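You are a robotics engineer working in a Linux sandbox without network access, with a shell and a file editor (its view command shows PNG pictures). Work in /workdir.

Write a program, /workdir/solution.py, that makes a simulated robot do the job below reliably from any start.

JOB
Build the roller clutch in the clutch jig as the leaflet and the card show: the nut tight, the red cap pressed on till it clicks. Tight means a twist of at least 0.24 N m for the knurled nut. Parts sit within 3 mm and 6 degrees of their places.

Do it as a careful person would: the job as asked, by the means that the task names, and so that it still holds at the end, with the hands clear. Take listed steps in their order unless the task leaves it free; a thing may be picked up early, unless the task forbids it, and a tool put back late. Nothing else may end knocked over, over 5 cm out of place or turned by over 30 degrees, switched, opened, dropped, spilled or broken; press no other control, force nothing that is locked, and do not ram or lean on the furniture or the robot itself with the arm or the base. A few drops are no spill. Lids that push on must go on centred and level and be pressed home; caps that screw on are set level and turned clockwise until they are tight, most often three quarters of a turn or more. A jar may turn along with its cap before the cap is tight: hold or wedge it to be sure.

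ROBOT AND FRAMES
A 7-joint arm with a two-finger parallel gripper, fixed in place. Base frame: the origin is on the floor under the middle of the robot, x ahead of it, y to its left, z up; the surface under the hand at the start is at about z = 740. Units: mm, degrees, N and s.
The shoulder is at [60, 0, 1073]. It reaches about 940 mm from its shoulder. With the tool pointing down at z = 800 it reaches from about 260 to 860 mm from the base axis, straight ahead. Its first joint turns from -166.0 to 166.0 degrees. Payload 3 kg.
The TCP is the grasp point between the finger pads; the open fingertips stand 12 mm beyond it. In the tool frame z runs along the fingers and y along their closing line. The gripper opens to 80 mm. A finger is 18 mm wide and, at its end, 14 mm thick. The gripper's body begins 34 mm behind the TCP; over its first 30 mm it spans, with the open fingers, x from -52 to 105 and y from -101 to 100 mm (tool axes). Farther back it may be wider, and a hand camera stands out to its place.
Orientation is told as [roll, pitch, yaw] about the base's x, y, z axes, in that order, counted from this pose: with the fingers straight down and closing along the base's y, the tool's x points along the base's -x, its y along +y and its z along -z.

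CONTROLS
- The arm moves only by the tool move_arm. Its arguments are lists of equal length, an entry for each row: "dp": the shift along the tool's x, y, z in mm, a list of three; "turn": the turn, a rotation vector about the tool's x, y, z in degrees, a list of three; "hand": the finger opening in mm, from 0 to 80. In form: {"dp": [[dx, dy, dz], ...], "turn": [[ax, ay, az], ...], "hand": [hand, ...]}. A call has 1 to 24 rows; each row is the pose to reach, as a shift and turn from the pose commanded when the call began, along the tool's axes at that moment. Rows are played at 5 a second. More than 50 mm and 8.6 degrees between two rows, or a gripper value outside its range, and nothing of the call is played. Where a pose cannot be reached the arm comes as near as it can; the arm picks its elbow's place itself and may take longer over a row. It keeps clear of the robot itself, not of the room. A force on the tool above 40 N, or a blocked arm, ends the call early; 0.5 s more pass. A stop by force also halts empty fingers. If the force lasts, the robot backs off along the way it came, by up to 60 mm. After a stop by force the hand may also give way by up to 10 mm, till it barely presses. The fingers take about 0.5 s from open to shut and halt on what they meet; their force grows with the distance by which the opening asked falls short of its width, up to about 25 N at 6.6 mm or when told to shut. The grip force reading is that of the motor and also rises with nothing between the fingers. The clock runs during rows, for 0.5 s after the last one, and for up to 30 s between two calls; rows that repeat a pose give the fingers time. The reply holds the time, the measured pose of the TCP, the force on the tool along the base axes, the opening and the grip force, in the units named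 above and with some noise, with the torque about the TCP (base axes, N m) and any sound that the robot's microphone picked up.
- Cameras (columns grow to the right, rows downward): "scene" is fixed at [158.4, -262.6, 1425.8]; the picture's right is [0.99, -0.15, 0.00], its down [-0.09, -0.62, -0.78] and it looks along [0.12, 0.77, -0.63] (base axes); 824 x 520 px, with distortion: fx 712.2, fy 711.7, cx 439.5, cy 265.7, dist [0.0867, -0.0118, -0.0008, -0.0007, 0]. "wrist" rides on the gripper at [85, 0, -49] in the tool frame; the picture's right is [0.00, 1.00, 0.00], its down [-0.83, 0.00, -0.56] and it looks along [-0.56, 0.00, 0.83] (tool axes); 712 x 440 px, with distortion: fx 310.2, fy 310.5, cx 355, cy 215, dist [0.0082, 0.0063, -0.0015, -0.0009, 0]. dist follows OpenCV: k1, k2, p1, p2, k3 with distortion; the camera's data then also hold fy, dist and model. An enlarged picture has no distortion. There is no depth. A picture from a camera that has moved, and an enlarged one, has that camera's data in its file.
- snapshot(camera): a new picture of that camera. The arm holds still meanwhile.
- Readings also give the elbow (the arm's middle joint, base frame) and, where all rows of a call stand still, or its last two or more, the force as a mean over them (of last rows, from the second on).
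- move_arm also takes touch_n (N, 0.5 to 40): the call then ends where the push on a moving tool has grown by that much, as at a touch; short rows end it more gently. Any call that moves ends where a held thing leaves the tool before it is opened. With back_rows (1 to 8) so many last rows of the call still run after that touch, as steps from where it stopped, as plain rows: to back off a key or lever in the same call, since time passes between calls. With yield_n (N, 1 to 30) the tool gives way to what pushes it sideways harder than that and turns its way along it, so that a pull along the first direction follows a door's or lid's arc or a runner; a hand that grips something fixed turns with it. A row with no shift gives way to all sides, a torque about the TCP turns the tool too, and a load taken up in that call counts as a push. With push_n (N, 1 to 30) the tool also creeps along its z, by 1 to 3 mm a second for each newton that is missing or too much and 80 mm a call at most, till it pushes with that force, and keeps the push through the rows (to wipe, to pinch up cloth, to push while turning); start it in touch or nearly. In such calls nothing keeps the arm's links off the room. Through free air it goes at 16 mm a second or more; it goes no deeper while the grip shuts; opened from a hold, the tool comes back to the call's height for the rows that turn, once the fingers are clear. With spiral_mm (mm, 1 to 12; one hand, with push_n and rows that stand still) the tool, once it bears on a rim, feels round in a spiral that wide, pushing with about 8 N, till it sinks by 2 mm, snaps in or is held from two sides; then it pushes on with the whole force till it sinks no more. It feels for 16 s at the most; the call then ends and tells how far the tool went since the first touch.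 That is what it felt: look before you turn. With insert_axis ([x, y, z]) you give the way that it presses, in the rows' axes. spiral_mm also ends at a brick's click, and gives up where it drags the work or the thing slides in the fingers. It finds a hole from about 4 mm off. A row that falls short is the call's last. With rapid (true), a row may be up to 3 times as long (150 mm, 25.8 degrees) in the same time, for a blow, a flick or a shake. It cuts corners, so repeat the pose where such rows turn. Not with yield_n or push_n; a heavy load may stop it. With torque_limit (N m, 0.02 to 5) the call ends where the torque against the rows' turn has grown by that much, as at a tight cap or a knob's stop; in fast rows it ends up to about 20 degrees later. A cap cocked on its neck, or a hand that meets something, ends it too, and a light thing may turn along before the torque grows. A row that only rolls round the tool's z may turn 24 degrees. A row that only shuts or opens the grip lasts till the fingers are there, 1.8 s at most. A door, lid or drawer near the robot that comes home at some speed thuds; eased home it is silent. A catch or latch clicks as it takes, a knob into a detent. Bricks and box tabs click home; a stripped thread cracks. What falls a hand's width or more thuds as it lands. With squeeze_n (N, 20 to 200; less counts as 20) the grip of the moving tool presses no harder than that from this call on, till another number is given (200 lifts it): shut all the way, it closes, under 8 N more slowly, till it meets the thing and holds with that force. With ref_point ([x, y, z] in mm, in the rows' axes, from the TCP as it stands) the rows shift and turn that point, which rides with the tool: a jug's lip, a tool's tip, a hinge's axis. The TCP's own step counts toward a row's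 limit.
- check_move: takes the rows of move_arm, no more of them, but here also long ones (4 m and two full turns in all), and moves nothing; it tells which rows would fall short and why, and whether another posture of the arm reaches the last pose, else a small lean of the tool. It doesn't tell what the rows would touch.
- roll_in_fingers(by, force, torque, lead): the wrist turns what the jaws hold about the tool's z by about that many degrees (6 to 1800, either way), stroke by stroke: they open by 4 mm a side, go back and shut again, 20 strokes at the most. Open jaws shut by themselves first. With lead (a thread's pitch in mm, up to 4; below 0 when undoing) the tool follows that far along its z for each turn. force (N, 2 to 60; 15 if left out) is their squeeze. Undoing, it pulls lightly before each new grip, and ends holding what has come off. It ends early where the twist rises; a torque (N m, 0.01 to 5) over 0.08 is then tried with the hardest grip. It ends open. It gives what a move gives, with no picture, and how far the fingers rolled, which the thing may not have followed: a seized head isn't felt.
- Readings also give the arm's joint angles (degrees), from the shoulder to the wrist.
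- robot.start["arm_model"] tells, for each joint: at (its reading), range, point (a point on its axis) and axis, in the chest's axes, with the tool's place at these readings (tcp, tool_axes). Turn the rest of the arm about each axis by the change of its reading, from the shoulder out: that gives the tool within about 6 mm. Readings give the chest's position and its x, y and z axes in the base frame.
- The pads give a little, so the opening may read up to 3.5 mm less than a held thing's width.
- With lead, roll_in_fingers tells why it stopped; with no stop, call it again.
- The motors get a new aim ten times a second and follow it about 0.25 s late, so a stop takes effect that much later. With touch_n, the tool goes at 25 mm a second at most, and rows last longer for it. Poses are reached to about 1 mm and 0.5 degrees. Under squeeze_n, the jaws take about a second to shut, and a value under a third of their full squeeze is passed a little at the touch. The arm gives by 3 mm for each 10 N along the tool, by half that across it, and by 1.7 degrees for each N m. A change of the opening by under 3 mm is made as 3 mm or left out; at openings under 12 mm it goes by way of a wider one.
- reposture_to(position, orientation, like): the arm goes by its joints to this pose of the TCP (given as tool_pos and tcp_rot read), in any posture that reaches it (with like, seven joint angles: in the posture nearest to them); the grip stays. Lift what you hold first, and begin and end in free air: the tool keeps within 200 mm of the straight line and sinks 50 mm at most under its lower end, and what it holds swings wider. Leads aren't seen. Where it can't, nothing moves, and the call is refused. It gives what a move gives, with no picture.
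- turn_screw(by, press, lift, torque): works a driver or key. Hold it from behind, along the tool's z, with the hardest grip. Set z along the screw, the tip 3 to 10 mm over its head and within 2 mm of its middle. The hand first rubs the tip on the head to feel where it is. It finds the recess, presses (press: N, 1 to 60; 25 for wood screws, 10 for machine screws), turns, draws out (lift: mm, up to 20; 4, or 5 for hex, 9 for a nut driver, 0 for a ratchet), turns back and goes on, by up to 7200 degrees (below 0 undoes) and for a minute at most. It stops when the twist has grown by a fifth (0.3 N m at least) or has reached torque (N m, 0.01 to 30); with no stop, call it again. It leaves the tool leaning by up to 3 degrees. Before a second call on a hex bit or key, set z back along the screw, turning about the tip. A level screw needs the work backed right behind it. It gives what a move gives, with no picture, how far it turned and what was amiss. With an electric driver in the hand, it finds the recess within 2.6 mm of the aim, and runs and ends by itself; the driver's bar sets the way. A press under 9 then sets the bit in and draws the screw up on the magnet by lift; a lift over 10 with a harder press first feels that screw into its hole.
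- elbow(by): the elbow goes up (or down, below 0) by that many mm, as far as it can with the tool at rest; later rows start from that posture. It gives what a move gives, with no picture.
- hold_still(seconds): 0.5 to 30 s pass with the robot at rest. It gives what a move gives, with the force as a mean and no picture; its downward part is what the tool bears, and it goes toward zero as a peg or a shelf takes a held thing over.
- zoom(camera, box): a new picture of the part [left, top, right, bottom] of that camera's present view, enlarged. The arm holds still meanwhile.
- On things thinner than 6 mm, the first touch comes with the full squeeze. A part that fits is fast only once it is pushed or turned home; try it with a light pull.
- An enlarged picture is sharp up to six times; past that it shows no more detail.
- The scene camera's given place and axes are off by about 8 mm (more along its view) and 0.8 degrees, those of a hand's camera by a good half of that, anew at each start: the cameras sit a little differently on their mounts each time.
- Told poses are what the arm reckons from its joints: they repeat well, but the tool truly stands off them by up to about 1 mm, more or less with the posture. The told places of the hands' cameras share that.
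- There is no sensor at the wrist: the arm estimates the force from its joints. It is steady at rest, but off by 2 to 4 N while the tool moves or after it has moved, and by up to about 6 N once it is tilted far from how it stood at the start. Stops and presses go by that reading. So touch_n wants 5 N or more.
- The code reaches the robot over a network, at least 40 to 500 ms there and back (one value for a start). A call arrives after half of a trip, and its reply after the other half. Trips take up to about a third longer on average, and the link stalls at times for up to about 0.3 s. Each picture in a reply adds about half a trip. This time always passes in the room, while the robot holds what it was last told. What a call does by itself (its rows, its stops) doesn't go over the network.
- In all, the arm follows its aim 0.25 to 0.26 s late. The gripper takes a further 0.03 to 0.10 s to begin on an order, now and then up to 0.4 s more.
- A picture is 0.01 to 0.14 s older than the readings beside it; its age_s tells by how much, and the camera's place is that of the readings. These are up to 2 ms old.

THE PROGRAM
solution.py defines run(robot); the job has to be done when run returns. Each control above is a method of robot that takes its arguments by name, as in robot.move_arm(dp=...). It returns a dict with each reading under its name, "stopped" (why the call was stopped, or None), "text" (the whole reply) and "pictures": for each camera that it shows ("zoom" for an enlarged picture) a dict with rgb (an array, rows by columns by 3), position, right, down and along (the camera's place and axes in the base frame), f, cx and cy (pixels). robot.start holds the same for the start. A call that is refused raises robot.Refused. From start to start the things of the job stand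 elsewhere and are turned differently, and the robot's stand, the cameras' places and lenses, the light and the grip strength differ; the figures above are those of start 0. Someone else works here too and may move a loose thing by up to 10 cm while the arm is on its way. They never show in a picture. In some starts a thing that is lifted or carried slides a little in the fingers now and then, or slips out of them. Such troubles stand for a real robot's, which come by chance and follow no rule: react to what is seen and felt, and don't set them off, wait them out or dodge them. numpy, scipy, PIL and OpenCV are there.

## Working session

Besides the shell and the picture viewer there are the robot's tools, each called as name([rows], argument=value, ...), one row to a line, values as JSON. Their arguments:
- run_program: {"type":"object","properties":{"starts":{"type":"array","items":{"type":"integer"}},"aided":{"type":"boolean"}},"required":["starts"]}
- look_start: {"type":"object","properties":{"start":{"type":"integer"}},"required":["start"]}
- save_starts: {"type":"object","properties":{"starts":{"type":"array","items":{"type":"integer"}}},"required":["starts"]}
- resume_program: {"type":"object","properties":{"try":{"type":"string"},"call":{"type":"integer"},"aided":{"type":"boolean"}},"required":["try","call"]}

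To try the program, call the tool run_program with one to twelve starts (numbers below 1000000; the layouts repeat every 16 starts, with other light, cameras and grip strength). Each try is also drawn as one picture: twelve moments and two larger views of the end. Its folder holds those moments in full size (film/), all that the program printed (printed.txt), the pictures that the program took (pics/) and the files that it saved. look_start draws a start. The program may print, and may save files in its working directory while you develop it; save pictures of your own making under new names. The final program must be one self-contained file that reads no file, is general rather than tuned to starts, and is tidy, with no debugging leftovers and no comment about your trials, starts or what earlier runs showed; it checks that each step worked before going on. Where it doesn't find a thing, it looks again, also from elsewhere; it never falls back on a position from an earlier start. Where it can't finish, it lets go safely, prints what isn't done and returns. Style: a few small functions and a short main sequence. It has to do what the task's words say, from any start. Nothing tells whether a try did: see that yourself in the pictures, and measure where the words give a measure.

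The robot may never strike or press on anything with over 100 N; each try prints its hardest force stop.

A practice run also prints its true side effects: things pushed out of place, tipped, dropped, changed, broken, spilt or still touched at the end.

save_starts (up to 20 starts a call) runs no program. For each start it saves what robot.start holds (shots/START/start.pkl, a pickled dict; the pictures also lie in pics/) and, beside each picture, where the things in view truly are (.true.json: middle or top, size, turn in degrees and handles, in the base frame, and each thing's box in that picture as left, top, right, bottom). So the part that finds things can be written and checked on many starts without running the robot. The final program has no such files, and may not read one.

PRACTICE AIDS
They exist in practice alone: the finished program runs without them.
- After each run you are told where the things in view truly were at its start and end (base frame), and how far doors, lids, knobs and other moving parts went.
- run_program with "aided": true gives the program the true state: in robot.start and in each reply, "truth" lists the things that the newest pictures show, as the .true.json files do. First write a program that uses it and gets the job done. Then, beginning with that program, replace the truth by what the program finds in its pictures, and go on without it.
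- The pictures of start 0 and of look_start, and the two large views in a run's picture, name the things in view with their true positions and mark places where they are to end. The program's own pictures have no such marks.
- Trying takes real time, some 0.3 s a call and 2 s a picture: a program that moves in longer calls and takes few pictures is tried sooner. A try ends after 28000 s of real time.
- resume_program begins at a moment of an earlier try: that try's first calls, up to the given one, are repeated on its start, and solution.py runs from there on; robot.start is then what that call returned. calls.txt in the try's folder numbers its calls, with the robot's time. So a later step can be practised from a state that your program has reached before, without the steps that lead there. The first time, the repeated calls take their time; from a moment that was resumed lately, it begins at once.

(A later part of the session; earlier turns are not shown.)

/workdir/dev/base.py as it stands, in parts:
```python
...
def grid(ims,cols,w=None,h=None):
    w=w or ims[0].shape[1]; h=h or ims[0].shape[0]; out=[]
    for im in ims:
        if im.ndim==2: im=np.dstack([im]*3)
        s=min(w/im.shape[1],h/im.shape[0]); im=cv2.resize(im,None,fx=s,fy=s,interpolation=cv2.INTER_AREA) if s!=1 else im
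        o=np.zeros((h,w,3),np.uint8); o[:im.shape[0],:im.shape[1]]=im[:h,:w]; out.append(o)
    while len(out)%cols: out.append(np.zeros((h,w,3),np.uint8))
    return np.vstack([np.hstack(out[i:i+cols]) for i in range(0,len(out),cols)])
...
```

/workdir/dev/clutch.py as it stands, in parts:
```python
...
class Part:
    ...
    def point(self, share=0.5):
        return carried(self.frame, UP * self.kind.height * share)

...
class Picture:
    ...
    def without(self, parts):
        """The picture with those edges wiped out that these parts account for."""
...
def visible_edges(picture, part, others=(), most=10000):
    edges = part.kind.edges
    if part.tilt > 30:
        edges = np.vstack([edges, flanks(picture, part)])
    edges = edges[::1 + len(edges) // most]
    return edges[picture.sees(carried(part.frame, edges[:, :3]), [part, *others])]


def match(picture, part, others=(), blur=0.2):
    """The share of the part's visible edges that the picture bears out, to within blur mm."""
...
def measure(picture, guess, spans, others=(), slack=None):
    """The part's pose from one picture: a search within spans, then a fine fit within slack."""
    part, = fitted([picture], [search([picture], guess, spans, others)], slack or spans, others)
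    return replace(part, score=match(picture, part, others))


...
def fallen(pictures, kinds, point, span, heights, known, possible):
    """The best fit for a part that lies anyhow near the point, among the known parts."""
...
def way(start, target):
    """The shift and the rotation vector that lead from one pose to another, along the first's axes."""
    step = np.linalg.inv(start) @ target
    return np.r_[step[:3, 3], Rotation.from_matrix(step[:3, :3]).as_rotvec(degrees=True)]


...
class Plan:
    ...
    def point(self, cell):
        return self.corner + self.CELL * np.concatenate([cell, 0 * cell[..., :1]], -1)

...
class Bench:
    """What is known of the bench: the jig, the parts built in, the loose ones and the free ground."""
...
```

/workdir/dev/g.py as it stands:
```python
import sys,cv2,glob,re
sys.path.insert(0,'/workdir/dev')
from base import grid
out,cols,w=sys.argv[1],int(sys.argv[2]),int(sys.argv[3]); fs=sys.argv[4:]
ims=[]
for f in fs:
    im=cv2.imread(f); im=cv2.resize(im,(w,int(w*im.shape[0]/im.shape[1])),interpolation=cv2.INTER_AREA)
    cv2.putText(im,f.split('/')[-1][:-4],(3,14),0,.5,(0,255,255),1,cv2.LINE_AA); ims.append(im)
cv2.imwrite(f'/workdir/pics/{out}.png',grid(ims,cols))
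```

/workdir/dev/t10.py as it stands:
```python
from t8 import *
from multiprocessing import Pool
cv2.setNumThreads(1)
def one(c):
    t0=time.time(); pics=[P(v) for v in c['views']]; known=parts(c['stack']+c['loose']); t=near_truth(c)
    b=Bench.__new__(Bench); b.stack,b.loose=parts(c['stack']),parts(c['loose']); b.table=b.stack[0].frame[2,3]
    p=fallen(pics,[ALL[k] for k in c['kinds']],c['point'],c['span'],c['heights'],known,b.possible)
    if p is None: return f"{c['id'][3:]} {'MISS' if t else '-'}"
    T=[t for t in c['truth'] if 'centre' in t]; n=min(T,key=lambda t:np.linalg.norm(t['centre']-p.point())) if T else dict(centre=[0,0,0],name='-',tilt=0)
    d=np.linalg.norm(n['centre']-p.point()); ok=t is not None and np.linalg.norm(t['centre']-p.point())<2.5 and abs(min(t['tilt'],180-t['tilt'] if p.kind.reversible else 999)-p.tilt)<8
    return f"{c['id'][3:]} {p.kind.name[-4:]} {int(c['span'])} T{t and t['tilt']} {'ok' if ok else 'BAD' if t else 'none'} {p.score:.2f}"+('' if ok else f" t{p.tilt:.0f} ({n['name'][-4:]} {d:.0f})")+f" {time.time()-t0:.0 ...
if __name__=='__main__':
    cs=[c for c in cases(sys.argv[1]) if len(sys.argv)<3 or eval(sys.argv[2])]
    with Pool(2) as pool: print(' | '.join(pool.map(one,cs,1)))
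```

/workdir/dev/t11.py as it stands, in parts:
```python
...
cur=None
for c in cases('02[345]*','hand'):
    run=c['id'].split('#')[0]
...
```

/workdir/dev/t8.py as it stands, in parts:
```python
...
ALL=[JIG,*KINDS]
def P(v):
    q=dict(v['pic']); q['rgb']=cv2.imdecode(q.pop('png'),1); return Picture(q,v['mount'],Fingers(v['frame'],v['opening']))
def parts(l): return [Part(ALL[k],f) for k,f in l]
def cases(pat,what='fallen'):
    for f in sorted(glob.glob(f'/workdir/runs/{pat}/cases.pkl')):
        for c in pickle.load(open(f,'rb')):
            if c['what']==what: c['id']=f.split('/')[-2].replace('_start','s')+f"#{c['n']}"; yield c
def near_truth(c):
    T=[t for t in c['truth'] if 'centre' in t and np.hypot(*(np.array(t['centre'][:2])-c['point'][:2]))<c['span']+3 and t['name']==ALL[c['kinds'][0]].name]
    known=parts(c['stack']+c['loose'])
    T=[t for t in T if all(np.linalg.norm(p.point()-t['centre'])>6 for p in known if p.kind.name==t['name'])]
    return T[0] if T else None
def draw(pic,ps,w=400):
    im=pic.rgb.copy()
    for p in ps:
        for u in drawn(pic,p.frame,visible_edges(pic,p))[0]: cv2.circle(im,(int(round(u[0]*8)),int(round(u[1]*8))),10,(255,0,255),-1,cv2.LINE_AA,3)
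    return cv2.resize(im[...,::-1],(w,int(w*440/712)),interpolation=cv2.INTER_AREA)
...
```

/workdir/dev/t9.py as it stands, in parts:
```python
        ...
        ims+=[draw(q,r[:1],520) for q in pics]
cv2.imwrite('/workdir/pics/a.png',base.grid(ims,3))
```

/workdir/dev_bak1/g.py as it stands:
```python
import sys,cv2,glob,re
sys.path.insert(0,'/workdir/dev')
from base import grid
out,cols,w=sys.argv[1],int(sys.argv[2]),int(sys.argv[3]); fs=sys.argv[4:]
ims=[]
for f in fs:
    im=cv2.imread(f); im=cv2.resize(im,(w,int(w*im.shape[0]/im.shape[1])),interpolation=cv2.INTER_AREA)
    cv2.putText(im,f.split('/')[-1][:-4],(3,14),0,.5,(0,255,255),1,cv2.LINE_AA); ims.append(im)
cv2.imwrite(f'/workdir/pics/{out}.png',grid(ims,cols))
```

```bash
cd /workdir/dev; cat > t12.py <<'E'
from t8 import *
ims=[]
for c in cases('02[345]*','hand'):
    pic=P(c); k=ALL[c['held'][0]]; part=Part(k,c['frame']@c['held'][1])
    slid = measure(pic, part, (0, 0, 9, 0, 0, 0), slack=(0.3, 0.3, 2, 2, 1, 0))
    turned = measure(pic, part, (7, 0, 7, 0, 12, 0), slack=(2, 0.3, 2, 2, 3, 0))
    T=[t for t in c['truth'] if t['name']==k.name]; t=min(T,key=lambda t:np.linalg.norm(t['centre']-part.point())) if T else None
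    td=t['centre']-part.point() if t else np.zeros(3)
    seen = turned if turned.score > slid.score + 0.12 else slid
    if seen.score<0.5 or np.abs(way(part.frame,seen.frame)).max()>2 or np.abs(td).max()>2.5:
        print(len(ims),c['id'],k.name.split()[-1],f"nom {match(pic,part):.2f} slid {slid.score:.2f}",way(part.frame,slid.frame),f"turned {turned.score:.2f}",way(part.frame,turned.frame),'T',td,t and t['tilt'])
        im=draw(pic,[part],300); cv2.putText(im,str(len(ims)),(3,16),0,.6,(0,255,255),2); ims.append(im)
cv2.imwrite('/workdir/pics/a.png',base.grid(ims[:30],5))
E
python3 t12.py
```

```text
0 023s5#52 shaft nom 0.34 slid 0.74 [ 0.1  0.1 -1.8 -0.4 -0.2 -0. ] turned 0.76 [ 1.3  0.  -2.4 -0.5 -1.4 -0. ] T [ 0.   0.4 -3.3] 1
1 023s5#58 shaft nom 0.24 slid 0.71 [-0.   0.1 -2.4 -0.7 -0.1 -0. ] turned 0.71 [ 0.8  0.1 -2.7 -0.7 -1.  -0. ] T [ 0.5  0.4 -3.5] 0
2 023s6#113 drum nom 0.24 slid 0.41 [ 0.1  0.2  1.  -0.6  0.9 -0. ] turned 0.60 [ 1.1  0.2 -2.3  0.5  1.  -0. ] T [-1.   0.9 -2.3] 2
3 023s7#84 drum nom 0.18 slid 0.32 [ 0.   0.1 -0.4 -0.6  0.1 -0. ] turned 0.50 [ 1.1  0.1 -1.7  0.1 -0.1  0. ] T [-0.2  0.7 -0.9] 1
4 023s7#101 star nom 0.36 slid 0.39 [ 0.   0.  -0.2  0.3 -0.1 -0. ] turned 0.39 [ 0.1  0.  -0.2  0.3 -0.1  0. ] T [-0.5  0.1 -0.5] 0
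5 023s7#118 spring nom 0.20 slid 0.42 [-0.   0.   0.5 -1.2  0.   0. ] turned 0.31 [-1.2  0.   1.1 -0.2  2.1  0. ] T [ 0.4 -0.1  0.2] 0
6 023s7#135 spring nom 0.29 slid 0.49 [ 0.   0.1  0.4 -0.1  0.1 -0. ] turned 0.45 [-0.3  0.   1.   0.6 -2.1  0. ] T [ 0.2 -0.3 -0.2] 2
7 023s7#152 spring nom 0.16 slid 0.39 [-0.   0.   0.6 -0.4 -0.   0. ] turned 0.36 [-0.6  0.1  1.1 -0.2  0.9  0. ] T [ 0.5 -0.5  0. ] 2
8 023s7#226 roller nom 0.30 slid 0.41 [-0.   0.1  0.5 -0.   0.1 -0. ] turned 0.39 [-1.8 -0.   1.3 -0.2  5.5  0. ] T [-0.3 -0.5 -0.9] 1
9 023s7#285 nut nom 0.36 slid 0.48 [-0.   0.2  0.3 -0.4  0.2 -0. ] turned 0.49 [ 0.3  0.2 -0.1 -0.6  0.4  0. ] T [-0.1  0.3 -0.3] 0
10 023s7#336 cap nom -0.01 slid 0.45 [-0.   0.   1.  -0.1 -0.1 -0. ] turned 0.47 [ 0.9  0.1  0.5 -0.3  0.8  0. ] T [-1.  -0.5  1.3] 2
11 023s8#89 drum nom 0.16 slid 0.84 [ 0.5 -0.3 -2.9 -0.6 -0.   0. ] turned 0.85 [ 0.8 -0.2 -3.  -0.6 -0.2 -0. ] T [ 0.5  0.7 -3.9] 1
12 023s9#99 drum nom 0.16 slid 0.26 [-0.   0.  -2.6  0.1 -0.  -0. ] turned 0.38 [ 2.1 -0.  -4.5  0.4 -0.6  0. ] T [-1.1  0.4 -1.7] 3
13 023s9#152 spring nom 0.44 slid 0.48 [-0.  -0.1 -0.2 -0.   0.2 -0. ] turned 0.50 [-0.4 -0.1 -0.1 -0.3  0.9  0. ] T [ 0.8 -0.2  0.9] 2
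14 023s9#249 roller nom 0.12 slid 0.75 [ 0.   0.2 -3.6 -0.7 -0.1  0. ] turned 0.76 [-0.1  0.1 -3.5 -0.7 -0.2 -0. ] T [ 0.3  0.4 -2. ] 0
15 023s9#351 cap nom 0.03 slid 0.67 [ 0.   0.2  1.7 -0.9  0.2 -0. ] turned 0.78 [ 2.4  0.2  0.3 -0.8 -1.3 -0. ] T [-0.  -0.3  2.9] 1
16 024s10#96 bush nom 0.34 slid 0.36 [0.  0.  0.6 0.1 0.1 0. ] turned 0.49 [-1.8  0.   0.2 -0.9  2.6  0. ] T [-0.2  0.  -1.9] 0
17 024s10#145 drum nom 0.16 slid 0.45 [ 0.1  0.2 -1.8  0.2  0.2  0. ] turned 0.58 [ 1.   0.1 -2.1  0.5 -0.5  0. ] T [-0.4  0.1 -3. ] 1
18 025s10#149 drum nom 0.10 slid 0.64 [ 0.1  0.3 -2.   0.9  0.   0. ] turned 0.63 [ 0.2  0.2 -2.   0.9 -0.  -0. ] T [-1.2 -0.6 -2.5] 2
19 025s11#144 spring nom 0.07 slid 0.18 [-0.   0.   1.3 -0.2  0.  -0. ] turned 0.38 [ 8.1  0.  -3.8 -0.9 -3.2 -0. ] T [-0.8  0.  -0.4] 1
20 025s11#149 spring nom 0.05 slid 0.40 [-0.   0.  -1.   0.4  0.1  0. ] turned 0.47 [-7.3  0.1  3.6 -0.1  4.5  0. ] T [ 5.  -5.3  3.7] 4
21 025s11#364 spring nom 0.13 slid 0.37 [ 0.   0.   0.6 -1.2  0.   0. ] turned 0.43 [ 8.1  0.  -4.  -0.7 -4.1 -0. ] T [-0.2 -0.3  0.5] 1
22 025s11#370 spring nom 0.01 slid 0.12 [ 0.   0.1 -1.5  0.1  0.   0. ] turned 0.32 [-6.8  0.1  2.6 -0.7 14.3  0.1] T [ 1.2 -1.9  1. ] 14
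23 025s11#479 spring nom 0.19 slid 0.31 [ 0.   0.1  0.5 -0.5 -0.2  0. ] turned 0.40 [ 6.   0.1 -6.6 -0.8  8.5  0.1] T [0.1 0.1 0.3] 1
24 025s11#513 spring nom 0.26 slid 0.38 [ 0.   0.1  0.1 -0.9  0.1 -0. ] turned 0.37 [ 5.8  0.1 -6.3 -0.3  6.2  0. ] T [-0.5 -0.3 -0.7] 0
25 025s11#530 spring nom 0.34 slid 0.44 [-0.   0.   0.2 -0.7  0.1 -0. ] turned 0.51 [ 0.3 -0.  -0.2 -1.1  1.1  0. ] T [-0.5  0.2 -0.1] 1
26 025s11#548 spring nom 0.15 slid 0.45 [ 0.   0.1  0.6 -1.2  0.1 -0. ] turned 0.45 [ 3.9  0.1 -2.7 -1.  -1.4 -0. ] T [-0.7 -0.2 -0.3] 0
27 025s11#606 roller nom 0.25 slid 0.31 [ 0.   0.1  0.4 -0.6 -0.1  0. ] turned 0.51 [ 7.1  0.  -4.  -1.3 -3.5 -0. ] T [-0.4 -0.7  0. ] 1
28 025s11#612 roller nom 0.41 slid 0.51 [ 0.   0.   0.2  0.4 -0.2 -0. ] turned 0.76 [-7.2 -0.1  4.9 -0.6  3.4  0. ] T [ 2.2 -6.4  4.3] 4
29 025s12#349 roller nom 0.28 slid 0.48 [-0.   0.  -0.  -1.5 -0.   0. ] turned 0.52 [-3.2  0.   2.2 -1.5 -1.1 -0. ] T [ 0.3 -0.3 -0.4] 1
30 025s13#117 drum nom 0.18 slid 0.67 [ 0.   0.2 -2.   0.8 -0.1 -0. ] turned 0.66 [ 0.1  0.2 -2.   0.8 -0.1 -0. ] T [-0.6  0.5 -2.6] 1
31 025s14#202 spring nom 0.12 slid 0.46 [ 0.   0.   0.5 -1.   0.1 -0. ] turned 0.46 [ 0.1 -0.   0.5 -1.1  0.2  0. ] T [ 0.1 -0.2  1.9] 2
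32 025s14#220 spring nom 0.19 slid 0.22 [ 0.   0.1  0.1 -0.1 -0.1  0. ] turned 0.27 [-0.7  0.2 -0.2 -0.6  4.   0. ] T [-0.1 -0.4  0.9] 0
33 025s14#281 spring nom 0.34 slid 0.42 [-0.   0.   0.2 -0.3 -0.1  0. ] turned 0.42 [ 0.1  0.   0.2 -0.2 -1.  -0. ] T [ 0.6 -0.2  0.8] 2
34 025s14#298 spring nom 0.37 slid 0.44 [-0.   0.   0.  -0.5  0.3 -0. ] turned 0.46 [-0.1  0.  -0.  -0.6  0.6  0. ] T [ 0.  -0.3  0.5] 0
35 025s14#317 spring nom 0.16 slid 0.23 [-0.   0.1 -0.5 -0.2  0.  -0. ] turned 0.29 [-1.3  0.1  0.3 -0.6 -0.1 -0. ] T [ 0.7 -1.4  1.6] 1
36 025s15#165 spring nom 0.29 slid 0.34 [-0.   0.  -0.  -0.7  0.1 -0. ] turned 0.35 [ 0.1  0.1 -0.8 -0.4  2.6  0. ] T [ 0.4 -0.3 -0.4] 1
37 025s15#218 spring nom 0.35 slid 0.49 [-0.   0.   0.2  0.2  0.1  0. ] turned 0.52 [-0.6  0.1  0.5  0.1  0.3 -0. ] T [0.1 1.  0.2] 2
38 025s15#342 roller nom -0.00 slid 0.41 [ 0.   0.  -0.4 -0.7 -0.  -0. ] turned 0.48 [ 6.5 -0.  -2.1  0.1 -1.3  0. ] T [ 0.6 -0.  -0.9] 1
```

View /workdir/pics/a.png

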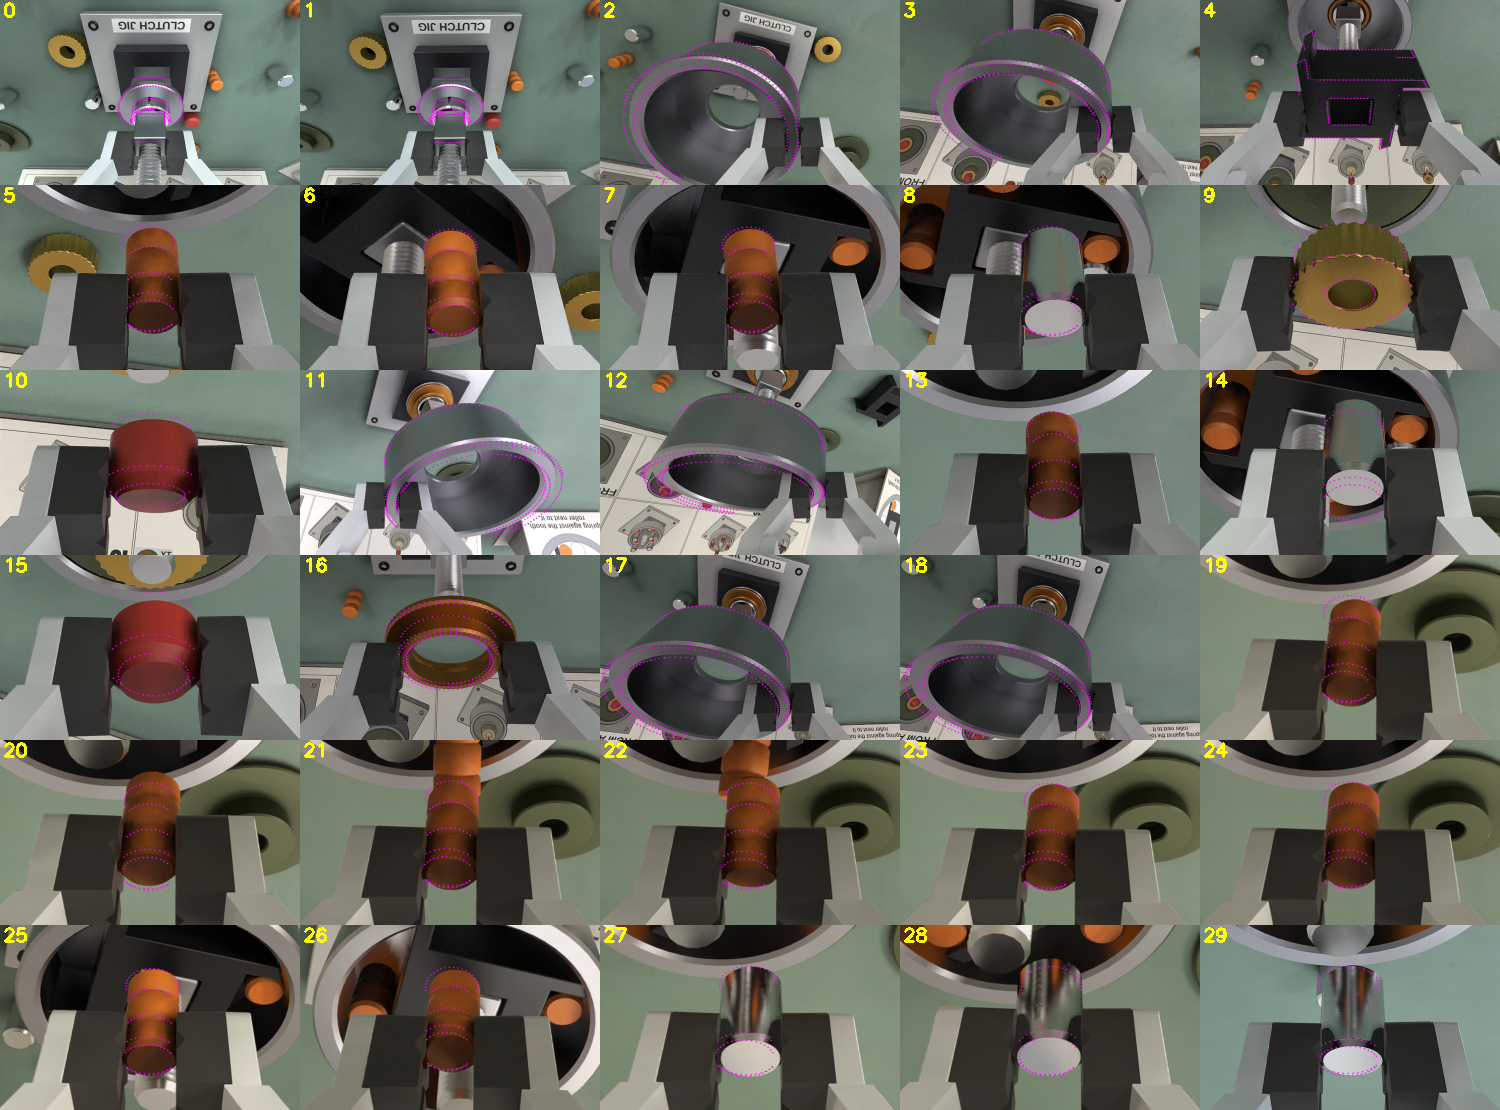

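```bash
cd /workdir/runs; for s in 12 14; do echo == $s; grep -n -B7 "way is blocked" 025_start$s/log.txt | grep -v check_move | cut -c1-260 | head -24; done; grep -n "above 40\|force on the tool was\|blocked arm\|stopped in" 025_start14/log.txt | grep -v "changed by as much" | cut -c1-330 | head
```

```text
== 12
1250-EASIEST [-119.04  785.34  862.71] twist 60 lean 0 room [50.   21.26 91.52] strain 43.7 cost 4.5
1251-  #604 t902.0 move_a {'n': 20, 'd': [-0.0, -0.1, -135.0], 'h': 80.0} -> [-118.5, 782.7, 951.9] [-0.1, 0.3, -107.3] F [1.2, -0.9, 0.9] Tz 0.0 op 80.0 0.1 j3 32.7  {'out of reach, approached as far as the arm can': 'row 3 (row 3: the arm is stretched; short
1252-  #605 t903.9 move_a {'n': 5, 'd': [0.0, 0.0, 135.0], 'h': 80.0} -> [-119.2, 783.7, 817.4] [0.0, 0.2, -107.3] F [2.1, -0.5, 1.3] Tz 0.02 op 80.0 0.2 j3 25.8  
1253-  #606 t905.7 move_a {'n': 7, 'd': [1.0, 0.0, -292.6], 'h': 80.0} -> [-117.9, 781.7, 963.5] [-0.1, 0.3, -107.3] F [1.4, -1.0, 0.6] Tz 0.0 op 80.0 0.0 j3 21.9  {'out of reach, approached as far as the arm can': 'row 4 (row 4: the arm is stretched; short by
1254-  #607 t906.7 move_a {'n': 20, 'd': [3.0, -2.1, 27.9], 'h': 80.0} -> [-117.8, 780.7, 973.7] [-0.1, 0.4, -107.2] F [1.3, -1.4, -0.7] Tz -0.02 op 80.0 0.1 j3 18.1  {'out of reach, approached as far as the arm can': 'row 1 (row 1: the arm is stretched; short
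1255-  #608 t908.0 move_a {'n': 3, 'd': [0.0, -0.0, 72.9], 'h': 80.0} -> [-117.0, 781.5, 901.3] [-0.1, 0.4, -107.2] F [0.9, -1.4, 0.3] Tz -0.07 op 80.0 0.1 j3 18.6  
1256-  #609 t909.5 move_a {'n': 5, 'd': [1.5, -0.4, -208.7], 'h': 80.0} -> [-117.4, 779.8, 985.4] [-0.3, 0.6, -107.2] F [0.9, -0.6, 0.8] Tz -0.08 op 80.0 0.1 j3 18.4  {'out of reach, approached as far as the arm can': 'row 3 (row 3: the arm is stretched; short
1257:EVENT OutOfReach the way is blocked
== 14
448-EASIEST [428.53 724.04 900.71] twist 116 lean 24 room [ 50.   -61.61   4.27] strain 18.7 cost 18.0
449-  #152 t186.7 move_a {'n': 20, 'd': [-80.6, 320.2, 61.2], 'h': 80.0} -> [425.9, 635.1, 1076.2] [0.0, 11.9, 144.4] F [-0.1, -1.6, 0.3] Tz 0.08 op 80.0 0.0 j3 16.6  
450-  #153 t189.3 move_a {'n': 10, 'd': [-83.1, -73.4, 164.2], 'h': 80.0} -> [430.5, 723.9, 907.4] [-1.4, 24.6, 177.9] F [-1.4, -6.6, 15.8] Tz 0.2 op 79.4 0.0 j3 13.5  
451-  #154 t191.3 move_a {'n': 5, 'd': [84.3, -4.5, -184.2], 'h': 80.0} -> [429.8, 725.7, 1080.3] [0.2, 24.2, 178.6] F [0.8, -1.7, -1.0] Tz 0.13 op 80.0 0.0 j3 12.8  {'out of reach, approached as far as the arm can': 'row 5 (row 5: the arm is stretched; short 
452-  #155 t194.7 move_a {'n': 14, 'd': [-74.7, 1.1, 163.3], 'h': 80.0} -> [428.9, 724.7, 906.6] [-1.1, 24.2, 178.4] F [-1.5, -5.1, 10.5] Tz 0.16 op 79.5 0.0 j3 9.2  
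453-  #156 t196.7 move_a {'n': 5, 'd': [83.4, -3.6, -185.5], 'h': 80.0} -> [428.1, 726.7, 1083.1] [-0.2, 24.1, 178.8] F [0.1, 0.5, 1.0] Tz -0.05 op 80.0 0.1 j3 9.0  {'out of reach, approached as far as the arm can': 'row 5 (row 5: the arm is stretched; short b
454:EVENT OutOfReach the way is blocked
--
471-EVENT OutOfReach a place is out of reach
473-EASIEST [526.74 685.44 900.71] twist 180 lean 24 room [ 50.   -26.83  46.7 ] strain 3.6 cost 27.0
474-  #173 t204.6 move_a {'n': 13, 'd': [25.0, 45.6, 11.0], 'h': 80.0} -> [526.1, 687.2, 956.6] [2.3, 26.2, -123.9] F [-1.8, -3.1, 4.0] Tz 0.14 op 79.9 0.0 j3 22.5 stopped in row 13: the force on the tool passed its limit at 43 N (the readings are from after t
475-  #174 t206.0 move_a {'n': 4, 'd': [67.7, 5.5, -137.5], 'h': 80.0} -> [528.8, 687.1, 1106.9] [1.4, 25.8, -124.0] F [1.1, -0.6, -0.9] Tz 0.3 op 80.0 0.1 j3 27.7  {'stops so far': '1, the hardest at 43 N'}
476-  #175 t209.5 move_a {'n': 15, 'd': [-92.0, -5.3, 184.5], 'h': 80.0} -> [527.7, 687.5, 956.7] [2.6, 26.2, -124.1] F [-2.1, -1.8, 3.9] Tz -0.1 op 79.9 0.0 j3 23.3 stopped in row 15: the force on the tool passed its limit at 42 N (the readings are from after
477-  #176 t210.9 move_a {'n': 4, 'd': [67.7, 6.2, -137.4], 'h': 80.0} -> [530.7, 686.3, 1108.8] [1.5, 25.7, -124.0] F [-0.9, -0.2, -0.9] Tz 0.15 op 80.0 0.0 j3 28.7  {'stops so far': '2, the hardest at 43 N'}
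478:EVENT OutOfReach the way is blocked
--
1434-EASIEST [-218.34  748.59  861.41] twist 90 lean 0 room [50.   16.49 78.89] strain 37.5 cost 0.0
1435-  #729 t975.4 move_a {'n': 20, 'd': [0.0, -0.0, -135.1], 'h': 80.0} -> [-217.7, 747.0, 984.9] [0.0, -0.1, -69.6] F [0.4, -0.1, 0.9] Tz 0.05 op 79.6 0.0 j3 38.0  {'out of reach, approached as far as the arm can': 'row 4 (row 4: the arm is stretched; short 
1436-  #730 t977.0 move_a {'n': 4, 'd': [0.0, 0.0, 135.0], 'h': 80.0} -> [-217.5, 745.8, 850.1] [0.0, -0.2, -69.6] F [-0.5, -0.7, -1.0] Tz 0.1 op 79.6 0.1 j3 42.5  {'stops so far': '2, the hardest at 43 N'}
1437-  #731 t979.1 move_a {'n': 6, 'd': [-0.9, 0.0, -259.9], 'h': 80.0} -> [-216.3, 743.8, 1001.3] [0.3, -0.1, -69.6] F [1.2, -1.3, -0.4] Tz 0.02 op 79.6 0.1 j3 38.7  {'out of reach, approached as far as the arm can': 'row 4 (row 4: the arm is stretched; short
1438-  #732 t982.5 move_a {'n': 20, 'd': [5.4, -0.8, 104.9], 'h': 80.0} -> [-217.7, 744.6, 1000.3] [-0.1, -0.1, -139.9] F [0.2, -2.2, 0.4] Tz 0.14 op 79.6 0.2 j3 1.6  {'out of reach, approached as far as the arm can': 'row 14 (row 14: the arm is stretched; sho
1439-  #733 t983.6 move_a {'n': 2, 'd': [0.0, 0.0, 35.0], 'h': 80.0} -> [-217.2, 743.8, 965.5] [0.0, -0.1, -139.8] F [-1.1, -2.0, -0.6] Tz 0.08 op 79.6 0.1 j3 0.5  {'stops so far': '2, the hardest at 43 N'}
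1440-  #734 t984.6 move_a {'n': 4, 'd': [-0.3, -0.0, -144.5], 'h': 80.0} -> [-216.2, 742.7, 1012.8] [-0.1, -0.1, -139.8] F [0.3, -1.5, 0.1] Tz 0.01 op 79.6 0.0 j3 0.6  {'out of reach, approached as far as the arm can': 'row 2 (row 2: the arm is stretched; shor
1441:EVENT OutOfReach the way is blocked
474:  #173 t204.6 move_a {'n': 13, 'd': [25.0, 45.6, 11.0], 'h': 80.0} -> [526.1, 687.2, 956.6] [2.3, 26.2, -123.9] F [-1.8, -3.1, 4.0] Tz 0.14 op 79.9 0.0 j3 22.5 stopped in row 13: the force on the tool passed its limit at 43 N (the readings are from after the stop); the commanded pose is now the measured one {'stops so far': 
476:  #175 t209.5 move_a {'n': 15, 'd': [-92.0, -5.3, 184.5], 'h': 80.0} -> [527.7, 687.5, 956.7] [2.6, 26.2, -124.1] F [-2.1, -1.8, 3.9] Tz -0.1 op 79.9 0.0 j3 23.3 stopped in row 15: the force on the tool passed its limit at 42 N (the readings are from after the stop); the commanded pose is now the measured one {'stops so far'
620:  #250 t327.3 move_a {'n': 14, 'd': [-145.2, 33.5, -79.5], 'h': 0.0} -> [255.3, 426.7, 858.6] [0.1, 0.0, 27.0] F [-0.5, -2.0, 1.2] Tz 0.11 op 0.0 32.0 j3 21.1 stopped in row 9: the held thing left the tool; the commanded pose is now the measured one {'stops so far': '2, the hardest at 43 N', 'stopped in row 9': 'the held thi
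```

View /workdir/runs/025_start12/film.png

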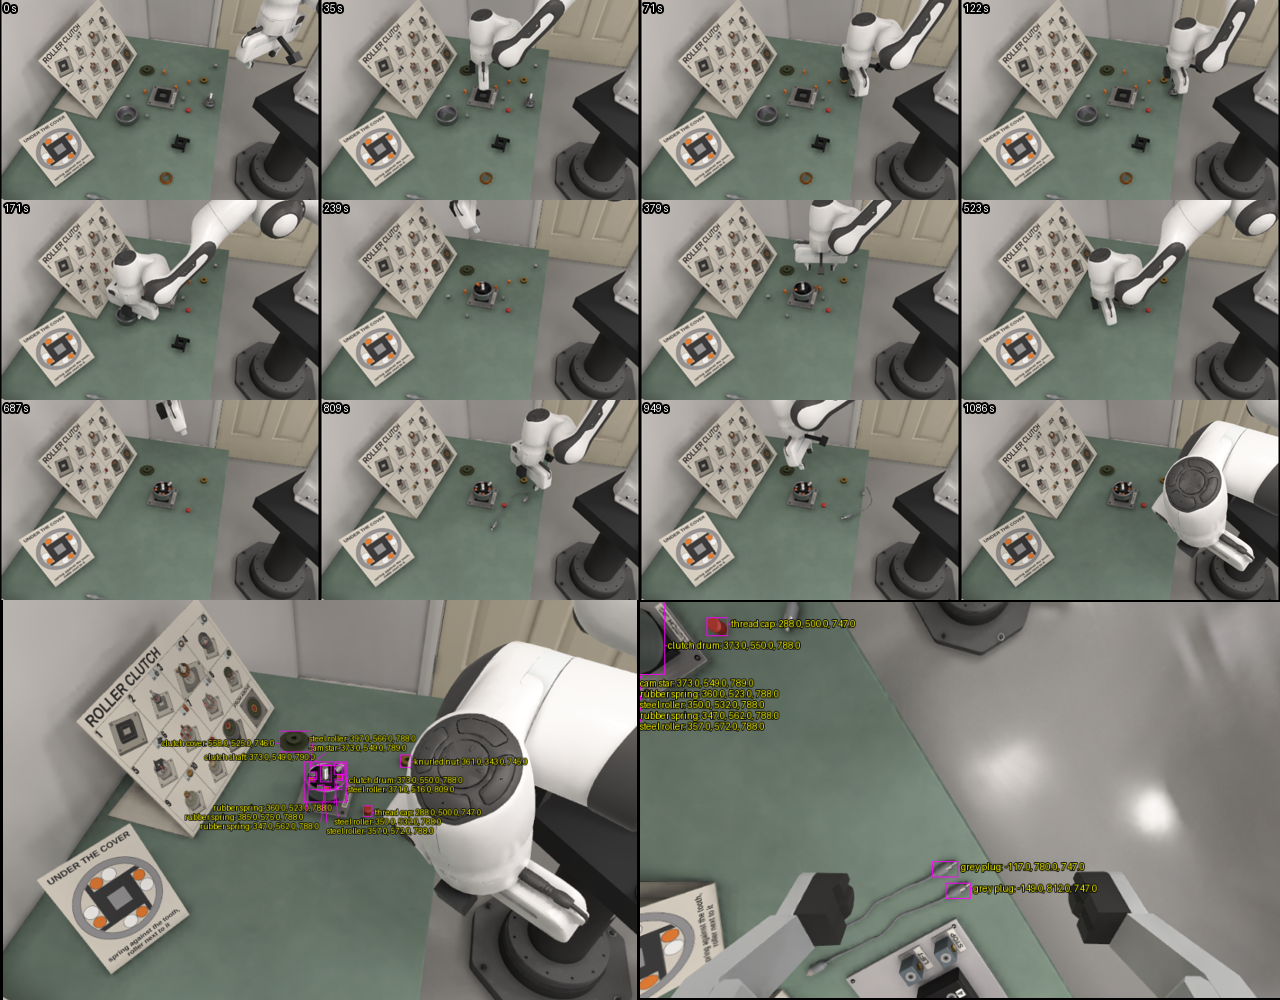

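```bash
cd /workdir/runs; grep "FALLEN steel roller \[ *-" 025_start12/log.txt | head -3; grep -n "snapsh\|IDENT\|FALLEN\|CHAOS" 025_start14/log.txt | sed -n '18,40p' | cut -c1-150; ls 025_start14/pics | grep -v json | grep -v zoom | head -12
```

```text
FALLEN steel roller [-83.04 755.34 747.71] 19 [0.] cpu 7 (np.float64(0.42), 34)
FALLEN steel roller [-75.04 757.34 747.71] 19 [0.] cpu 7 (np.float64(0.39), 43)
141:IDENT [ 33.66 660.59 739.41] 14.3 clutch shaft [ 33.2  651.3  739.41] ypr [-35.88  -0.    -0.  ] s0.72 | T [33.0, 653.0, 780.0] y-35.0 t0 z[740.0,
143:  #36 snapshot {'camera': 'wrist'} 
145:  #38 snapshot {'camera': 'wrist'} 
147:  #40 snapshot {'camera': 'wrist'} 
306:CHAOS rubber spring 2
313:  #123 snapshot {'camera': 'wrist'} 
321:IDENT [641.66 530.59 739.41] 23.1 thread cap [298.43 204.87 739.41] ypr [-0.  0. -0.] s0.79 | T [298.0, 205.0, 747.0] y-85.0 t0 z[740.0, 753.0]
329:IDENT [593.66 652.59 739.41] 22.6 None
334:IDENT [497.66 722.59 739.41] 7.4 None
339:IDENT [509.66 744.59 739.41] 4.5 None
345:IDENT [565.66 742.59 739.41] 9.2 None
350:IDENT [695.66 784.59 739.41] 7.4 None
355:IDENT [721.66 778.59 739.41] 5.1 None
363:IDENT [855.66 700.59 739.41] 20.2 None
368:IDENT [715.66 822.59 739.41] 5.1 None
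373:IDENT [749.66 818.59 739.41] 5.1 None
378:IDENT [595.66 896.59 739.41] 4.5 None
383:IDENT [625.66 908.59 739.41] 4.5 None
388:IDENT [609.66 920.59 739.41] 4.5 None
393:IDENT [601.66 940.59 739.41] 3.9 None
398:IDENT [641.66 934.59 739.41] 4.6 None
403:IDENT [605.66 946.59 739.41] 3.9 None
408:IDENT [639.66 964.59 739.41] 3.9 None
000_scene.png
000_wrist.png
002_wrist.png
023_wrist.png
044_wrist.png
046_wrist.png
049_wrist.png
146_wrist.png
259_wrist.png
286_wrist.png
364_wrist.png
412_wrist.png
```

```bash
cd /workdir/runs/025_start14; python3 /workdir/dev/g.py a 3 520 pics/023_wrist.png pics/044_wrist.png pics/046_wrist.png pics/049_wrist.png pics/146_wrist.png o_map.png
```

```text
(no output)
```

View /workdir/pics/a.png

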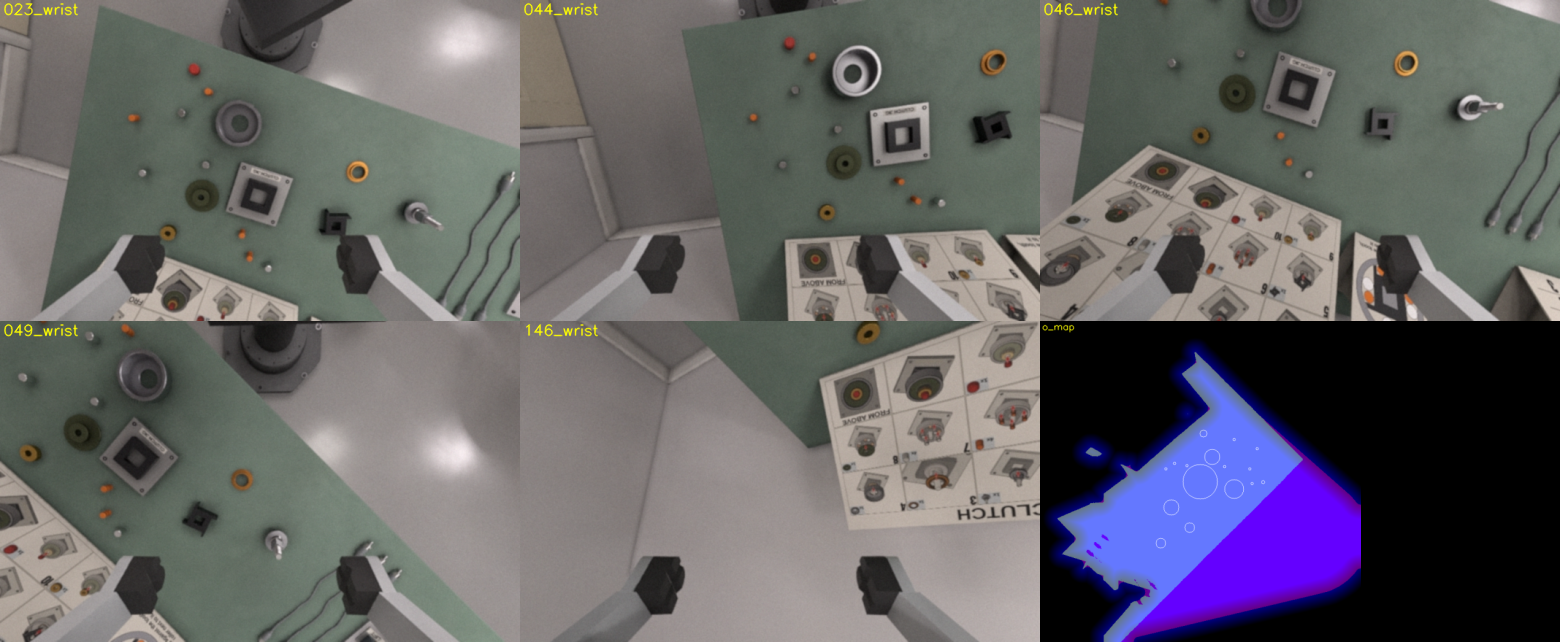

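```bash
cd /workdir/runs/025_start14; sed -n '296,314p' log.txt | cut -c1-420
```

```text
  #113 t148.5 move_a {'n': 3, 'd': [-0.0, 0.4, 57.0], 'h': 24.0} -> [445.5, 231.2, 782.0] [-0.2, 0.0, 0.0] F [-0.3, -0.7, 0.8] Tz 0.2 op 23.6 0.0 j3 -7.8  
  #114 zoom {'camera': 'wrist', 'box': [283, 250, 407, 326]} 
      measure rubber spring [445.49 231.53 739.41] ypr [ 0. -0. -0.] s0.75
SIGHT True rubber spring [445.49 231.53 739.41] ypr [ 0. -0. -0.] s0.71 | T [446.0, 231.0, 750.0] y-134.0 t0 z[740.0, 760.0]
  #115 t150.2 move_a {'n': 4, 'd': [-0.1, 0.2, 18.1], 'h': 24.0, 'touch_n': 8} -> [445.7, 231.8, 764.7] [-0.2, -0.1, 0.1] F [0.4, -1.7, 2.0] Tz 0.18 op 23.6 0.1 j3 -6.4  
  #116 t151.3 move_a {'n': 2, 'd': [0.0, 0.0, 0.0], 'h': 0.0} -> [445.7, 231.8, 764.8] [-0.2, -0.1, 0.1] F [0.3, -1.6, 2.0] Tz 0.18 op 10.1 41.3 j3 -6.4  {'mean force': [0.26, -1.72, 2.05]}
TAKE True rubber spring [445.66 231.47 739.26] ypr [ 0. -0. -0.] s0.71 held rubber spring [ 0.09 -0.   25.54] ypr [-180.    0. -180.] s0.00
  #117 check_move {'n': 9, 'd': [131.7, 273.5, -60.9], 'h': 0.0} every row is in reach
EASIEST [313.98 504.92 825.2 ] twist -3 lean 0 room [ 10.83 126.06 180.72] strain 0.1 cost 60.0
RELEASE (15, np.int64(12))
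CHAOS rubber spring 2
  #118 t155.3 move_a {'n': 10, 'd': [16.5, 34.2, -110.0], 'h': 0.0} -> [429.3, 266.0, 874.5] [-0.1, -34.8, 7.4] F [0.3, -0.4, 1.5] Tz 0.01 op 10.1 41.5 j3 -56.7  
  #119 t156.3 move_a {'n': 2, 'd': [9.7, 36.0, -6.8], 'h': 22.0} -> [412.8, 299.7, 874.8] [-0.3, -34.9, 15.1] F [0.9, -1.7, -0.2] Tz 0.24 op 22.1 0.1 j3 -53.4  {'heard': 'thud'}
  #120 t157.5 move_a {'n': 2, 'd': [-0.0, -0.0, -0.0], 'h': 0.0} -> [412.8, 299.9, 874.8] [0.1, -35.1, 14.9] F [-0.8, -1.4, 0.9] Tz 0.04 op 0.0 30.4 j3 -52.8  {'mean force': [-0.1, -1.34, 0.2]}
EVENT Dropped (on purpose)
  #121 t162.1 move_a {'n': 20, 'd': [-135.2, -0.0, -193.1], 'h': 80.0} -> [412.9, 299.7, 1076.4] [0.4, -35.4, 15.0] F [-0.4, -0.8, 0.0] Tz 0.16 op 80.0 0.0 j3 65.2  {'out of reach, approached as far as the arm can': 'row 6 (row 6: joint 5, 6 at its end (1 is at the shoulder); short by 33.0 mm and 0.0 degrees)'}
  #122 t162.8 move_a {'n': 4, 'd': [-0.0, 0.0, -0.0], 'h': 80.0} -> [412.9, 299.5, 1076.5] [0.4, -35.4, 15.0] F [-0.5, -1.2, 0.1] Tz 0.18 op 80.0 0.1 j3 65.2  {'out of reach, approached as far as the arm can': 'row 1 (row 1: joint 5, 6 at its end (1 is at the shoulder); short by 1.0 mm and 4.0 degrees)'}
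  #123 snapshot {'camera': 'wrist'} 
  #124 zoom {'camera': 'wrist', 'box': [392, 59, 529, 144]} 
```

```bash
cd /workdir/dev; grep -ho "stopped in row [0-9]*: the torque[^;{]*" ../runs/023*/log.txt | sed 's/[0-9]\+/N/g' | sort | uniq -c; grep -h "EASIEST" ../runs/02[23]*/log.txt | sed 's/.*room \[ *\(.*\)\] strain.*/\1/' | awk '{print $3}' | sort -n | head -5 | tr '\n' ' '; echo; OMP_NUM_THREADS=1 python3 t10.py '025*' "near_truth(c) is not None" | fold -w 220
```

```text
      8 stopped in row N: the torque grew by the amount asked
13.98 20.41 27.6 34.16 40.04 
s10#102 haft 55 T0 ok 0.61 18s | s10#199 ring 18 T89 ok 0.33 5s | s10#241 ring 55 T89 BAD 0.22 t54 (ring 1) 12s | s10#251 ring 65 T89 ok 0.21 14s | s10#390 ring 18 T89 ok 0.36 5s | s10#442 ring 65 T89 ok 0.22 14s | s10#5
66 ring 18 T89 ok 0.36 5s | s10#600 ring 55 T0 ok 0.54 13s | s10#610 ring 65 T89 ok 0.21 14s | s10#716 ring 18 T89 ok 0.35 8s | s10#770 ring 65 T89 BAD 0.13 t74 (ring 5) 16s | s11#212 ring 55 T50 ok 0.38 13s | s11#222 ri
ng 65 T50 ok 0.31 26s | s11#392 ring 18 T0 ok 0.83 8s | s11#441 ring 65 T33 ok 0.41 29s | s11#467 ring 18 T0 ok 0.80 8s | s11#501 ring 18 T0 ok 0.86 8s | s11#578 ller 18 T0 ok 0.87 8s | s11#697  nut 21 T0 ok 0.81 8s | s1
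1#728  nut 21 T0 ok 0.73 8s | s11#808  cap 18 T180 ok 0.93 8s | s12#62 haft 42 T0 ok 0.70 26s | s12#195 ring 55 T86 ok 0.43 20s | s12#219 ring 18 T0 ok 0.89 8s | s12#267 ring 18 T0 ok 0.81 9s | s12#382 ller 18 T0 ok 0.82
 7s | s12#465 ller 55 T61 ok 0.29 18s | s12#479 ller 65 T61 ok 0.28 24s | s12#649 ller 65 T61 ok 0.29 23s | s13#71 haft 42 T0 ok 0.61 25s | s13#200 MISS | s13#210 MISS | s14#189 ring 55 T0 ok 0.69 10s | s14#241 ring 18 T
0 ok 0.84 8s | s14#269 ring 18 T0 ok 0.86 8s | s14#340 ring 18 T0 ok 0.85 8s | s14#384 ller 18 T90 ok 0.37 9s | s14#611 ller 18 T90 ok 0.36 8s | s14#796 ller 18 T0 ok 0.84 7s | s14#807 ller 18 T90 ok 0.38 8s | s15#136 ri
ng 18 T0 ok 0.86 7s | s15#187 ring 18 T0 ok 0.88 6s | s15#268 ller 18 T90 ok 0.64 8s | s15#295 ller 18 T0 ok 0.87 7s | s15#377 ller 18 T0 ok 0.83 5s
```

```bash
cd /workdir/dev; cat > t9.py <<'E'
from t8 import *
ids=sys.argv[1:]; ims=[]
for c in cases(ids[0][:3]+'*'):
    if c['id'] in ids:
        pics=[P(v) for v in c['views']]; known=parts(c['stack']+c['loose']); t=near_truth(c)
        b=Bench.__new__(Bench); b.stack,b.loose=parts(c['stack']),parts(c['loose']); b.table=b.stack[0].frame[2,3]
        p=fallen(pics,[ALL[k] for k in c['kinds']],c['point'],c['span'],c['heights'],known,b.possible)
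        print(c['id'],t and (t['centre'],t['tilt']),p and (p.point(),round(p.tilt),round(p.score,2),[round(match(q,p,known,.35),2) for q in pics],[round(match(q.without(known),p,known,.35),2) for q in pics],[len(visible_edges(q,p,known)) for q in pics]))
        ims+=[draw(q,[p] if p else [],500) for q in pics]
cv2.imwrite('/workdir/pics/a.png',base.grid(ims,3))
E
python3 t9.py '025s10#199' '025s12#465' '025s14#384' '025s14#807'
```

```text
025s10#199 ([388.0, 482.0, 755.0], 89) (array([388.3, 483.2, 756. ]), 87, np.float64(0.33), [0.47, 0.47, 0.37], [0.42, 0.22, 0.35], [185, 40, 163])
025s12#465 ([371.0, 516.0, 809.0], 61) (array([371.3, 515.7, 810.2]), 60, np.float64(0.29), [0.46, 0.43, 0.51], [0.3, 0.3, 0.26], [154, 151, 154])
025s14#384 ([355.0, 361.0, 747.0], 90) (array([354.6, 361.3, 746.9]), 88, np.float64(0.37), [0.39, 0.42, 0.41], [0.35, 0.37, 0.4], [154, 146, 143])
025s14#807 ([355.0, 361.0, 747.0], 90) (array([354.6, 361.2, 746.5]), 89, np.float64(0.38), [0.39, 0.41, 0.43], [0.35, 0.37, 0.41], [153, 148, 143])
```

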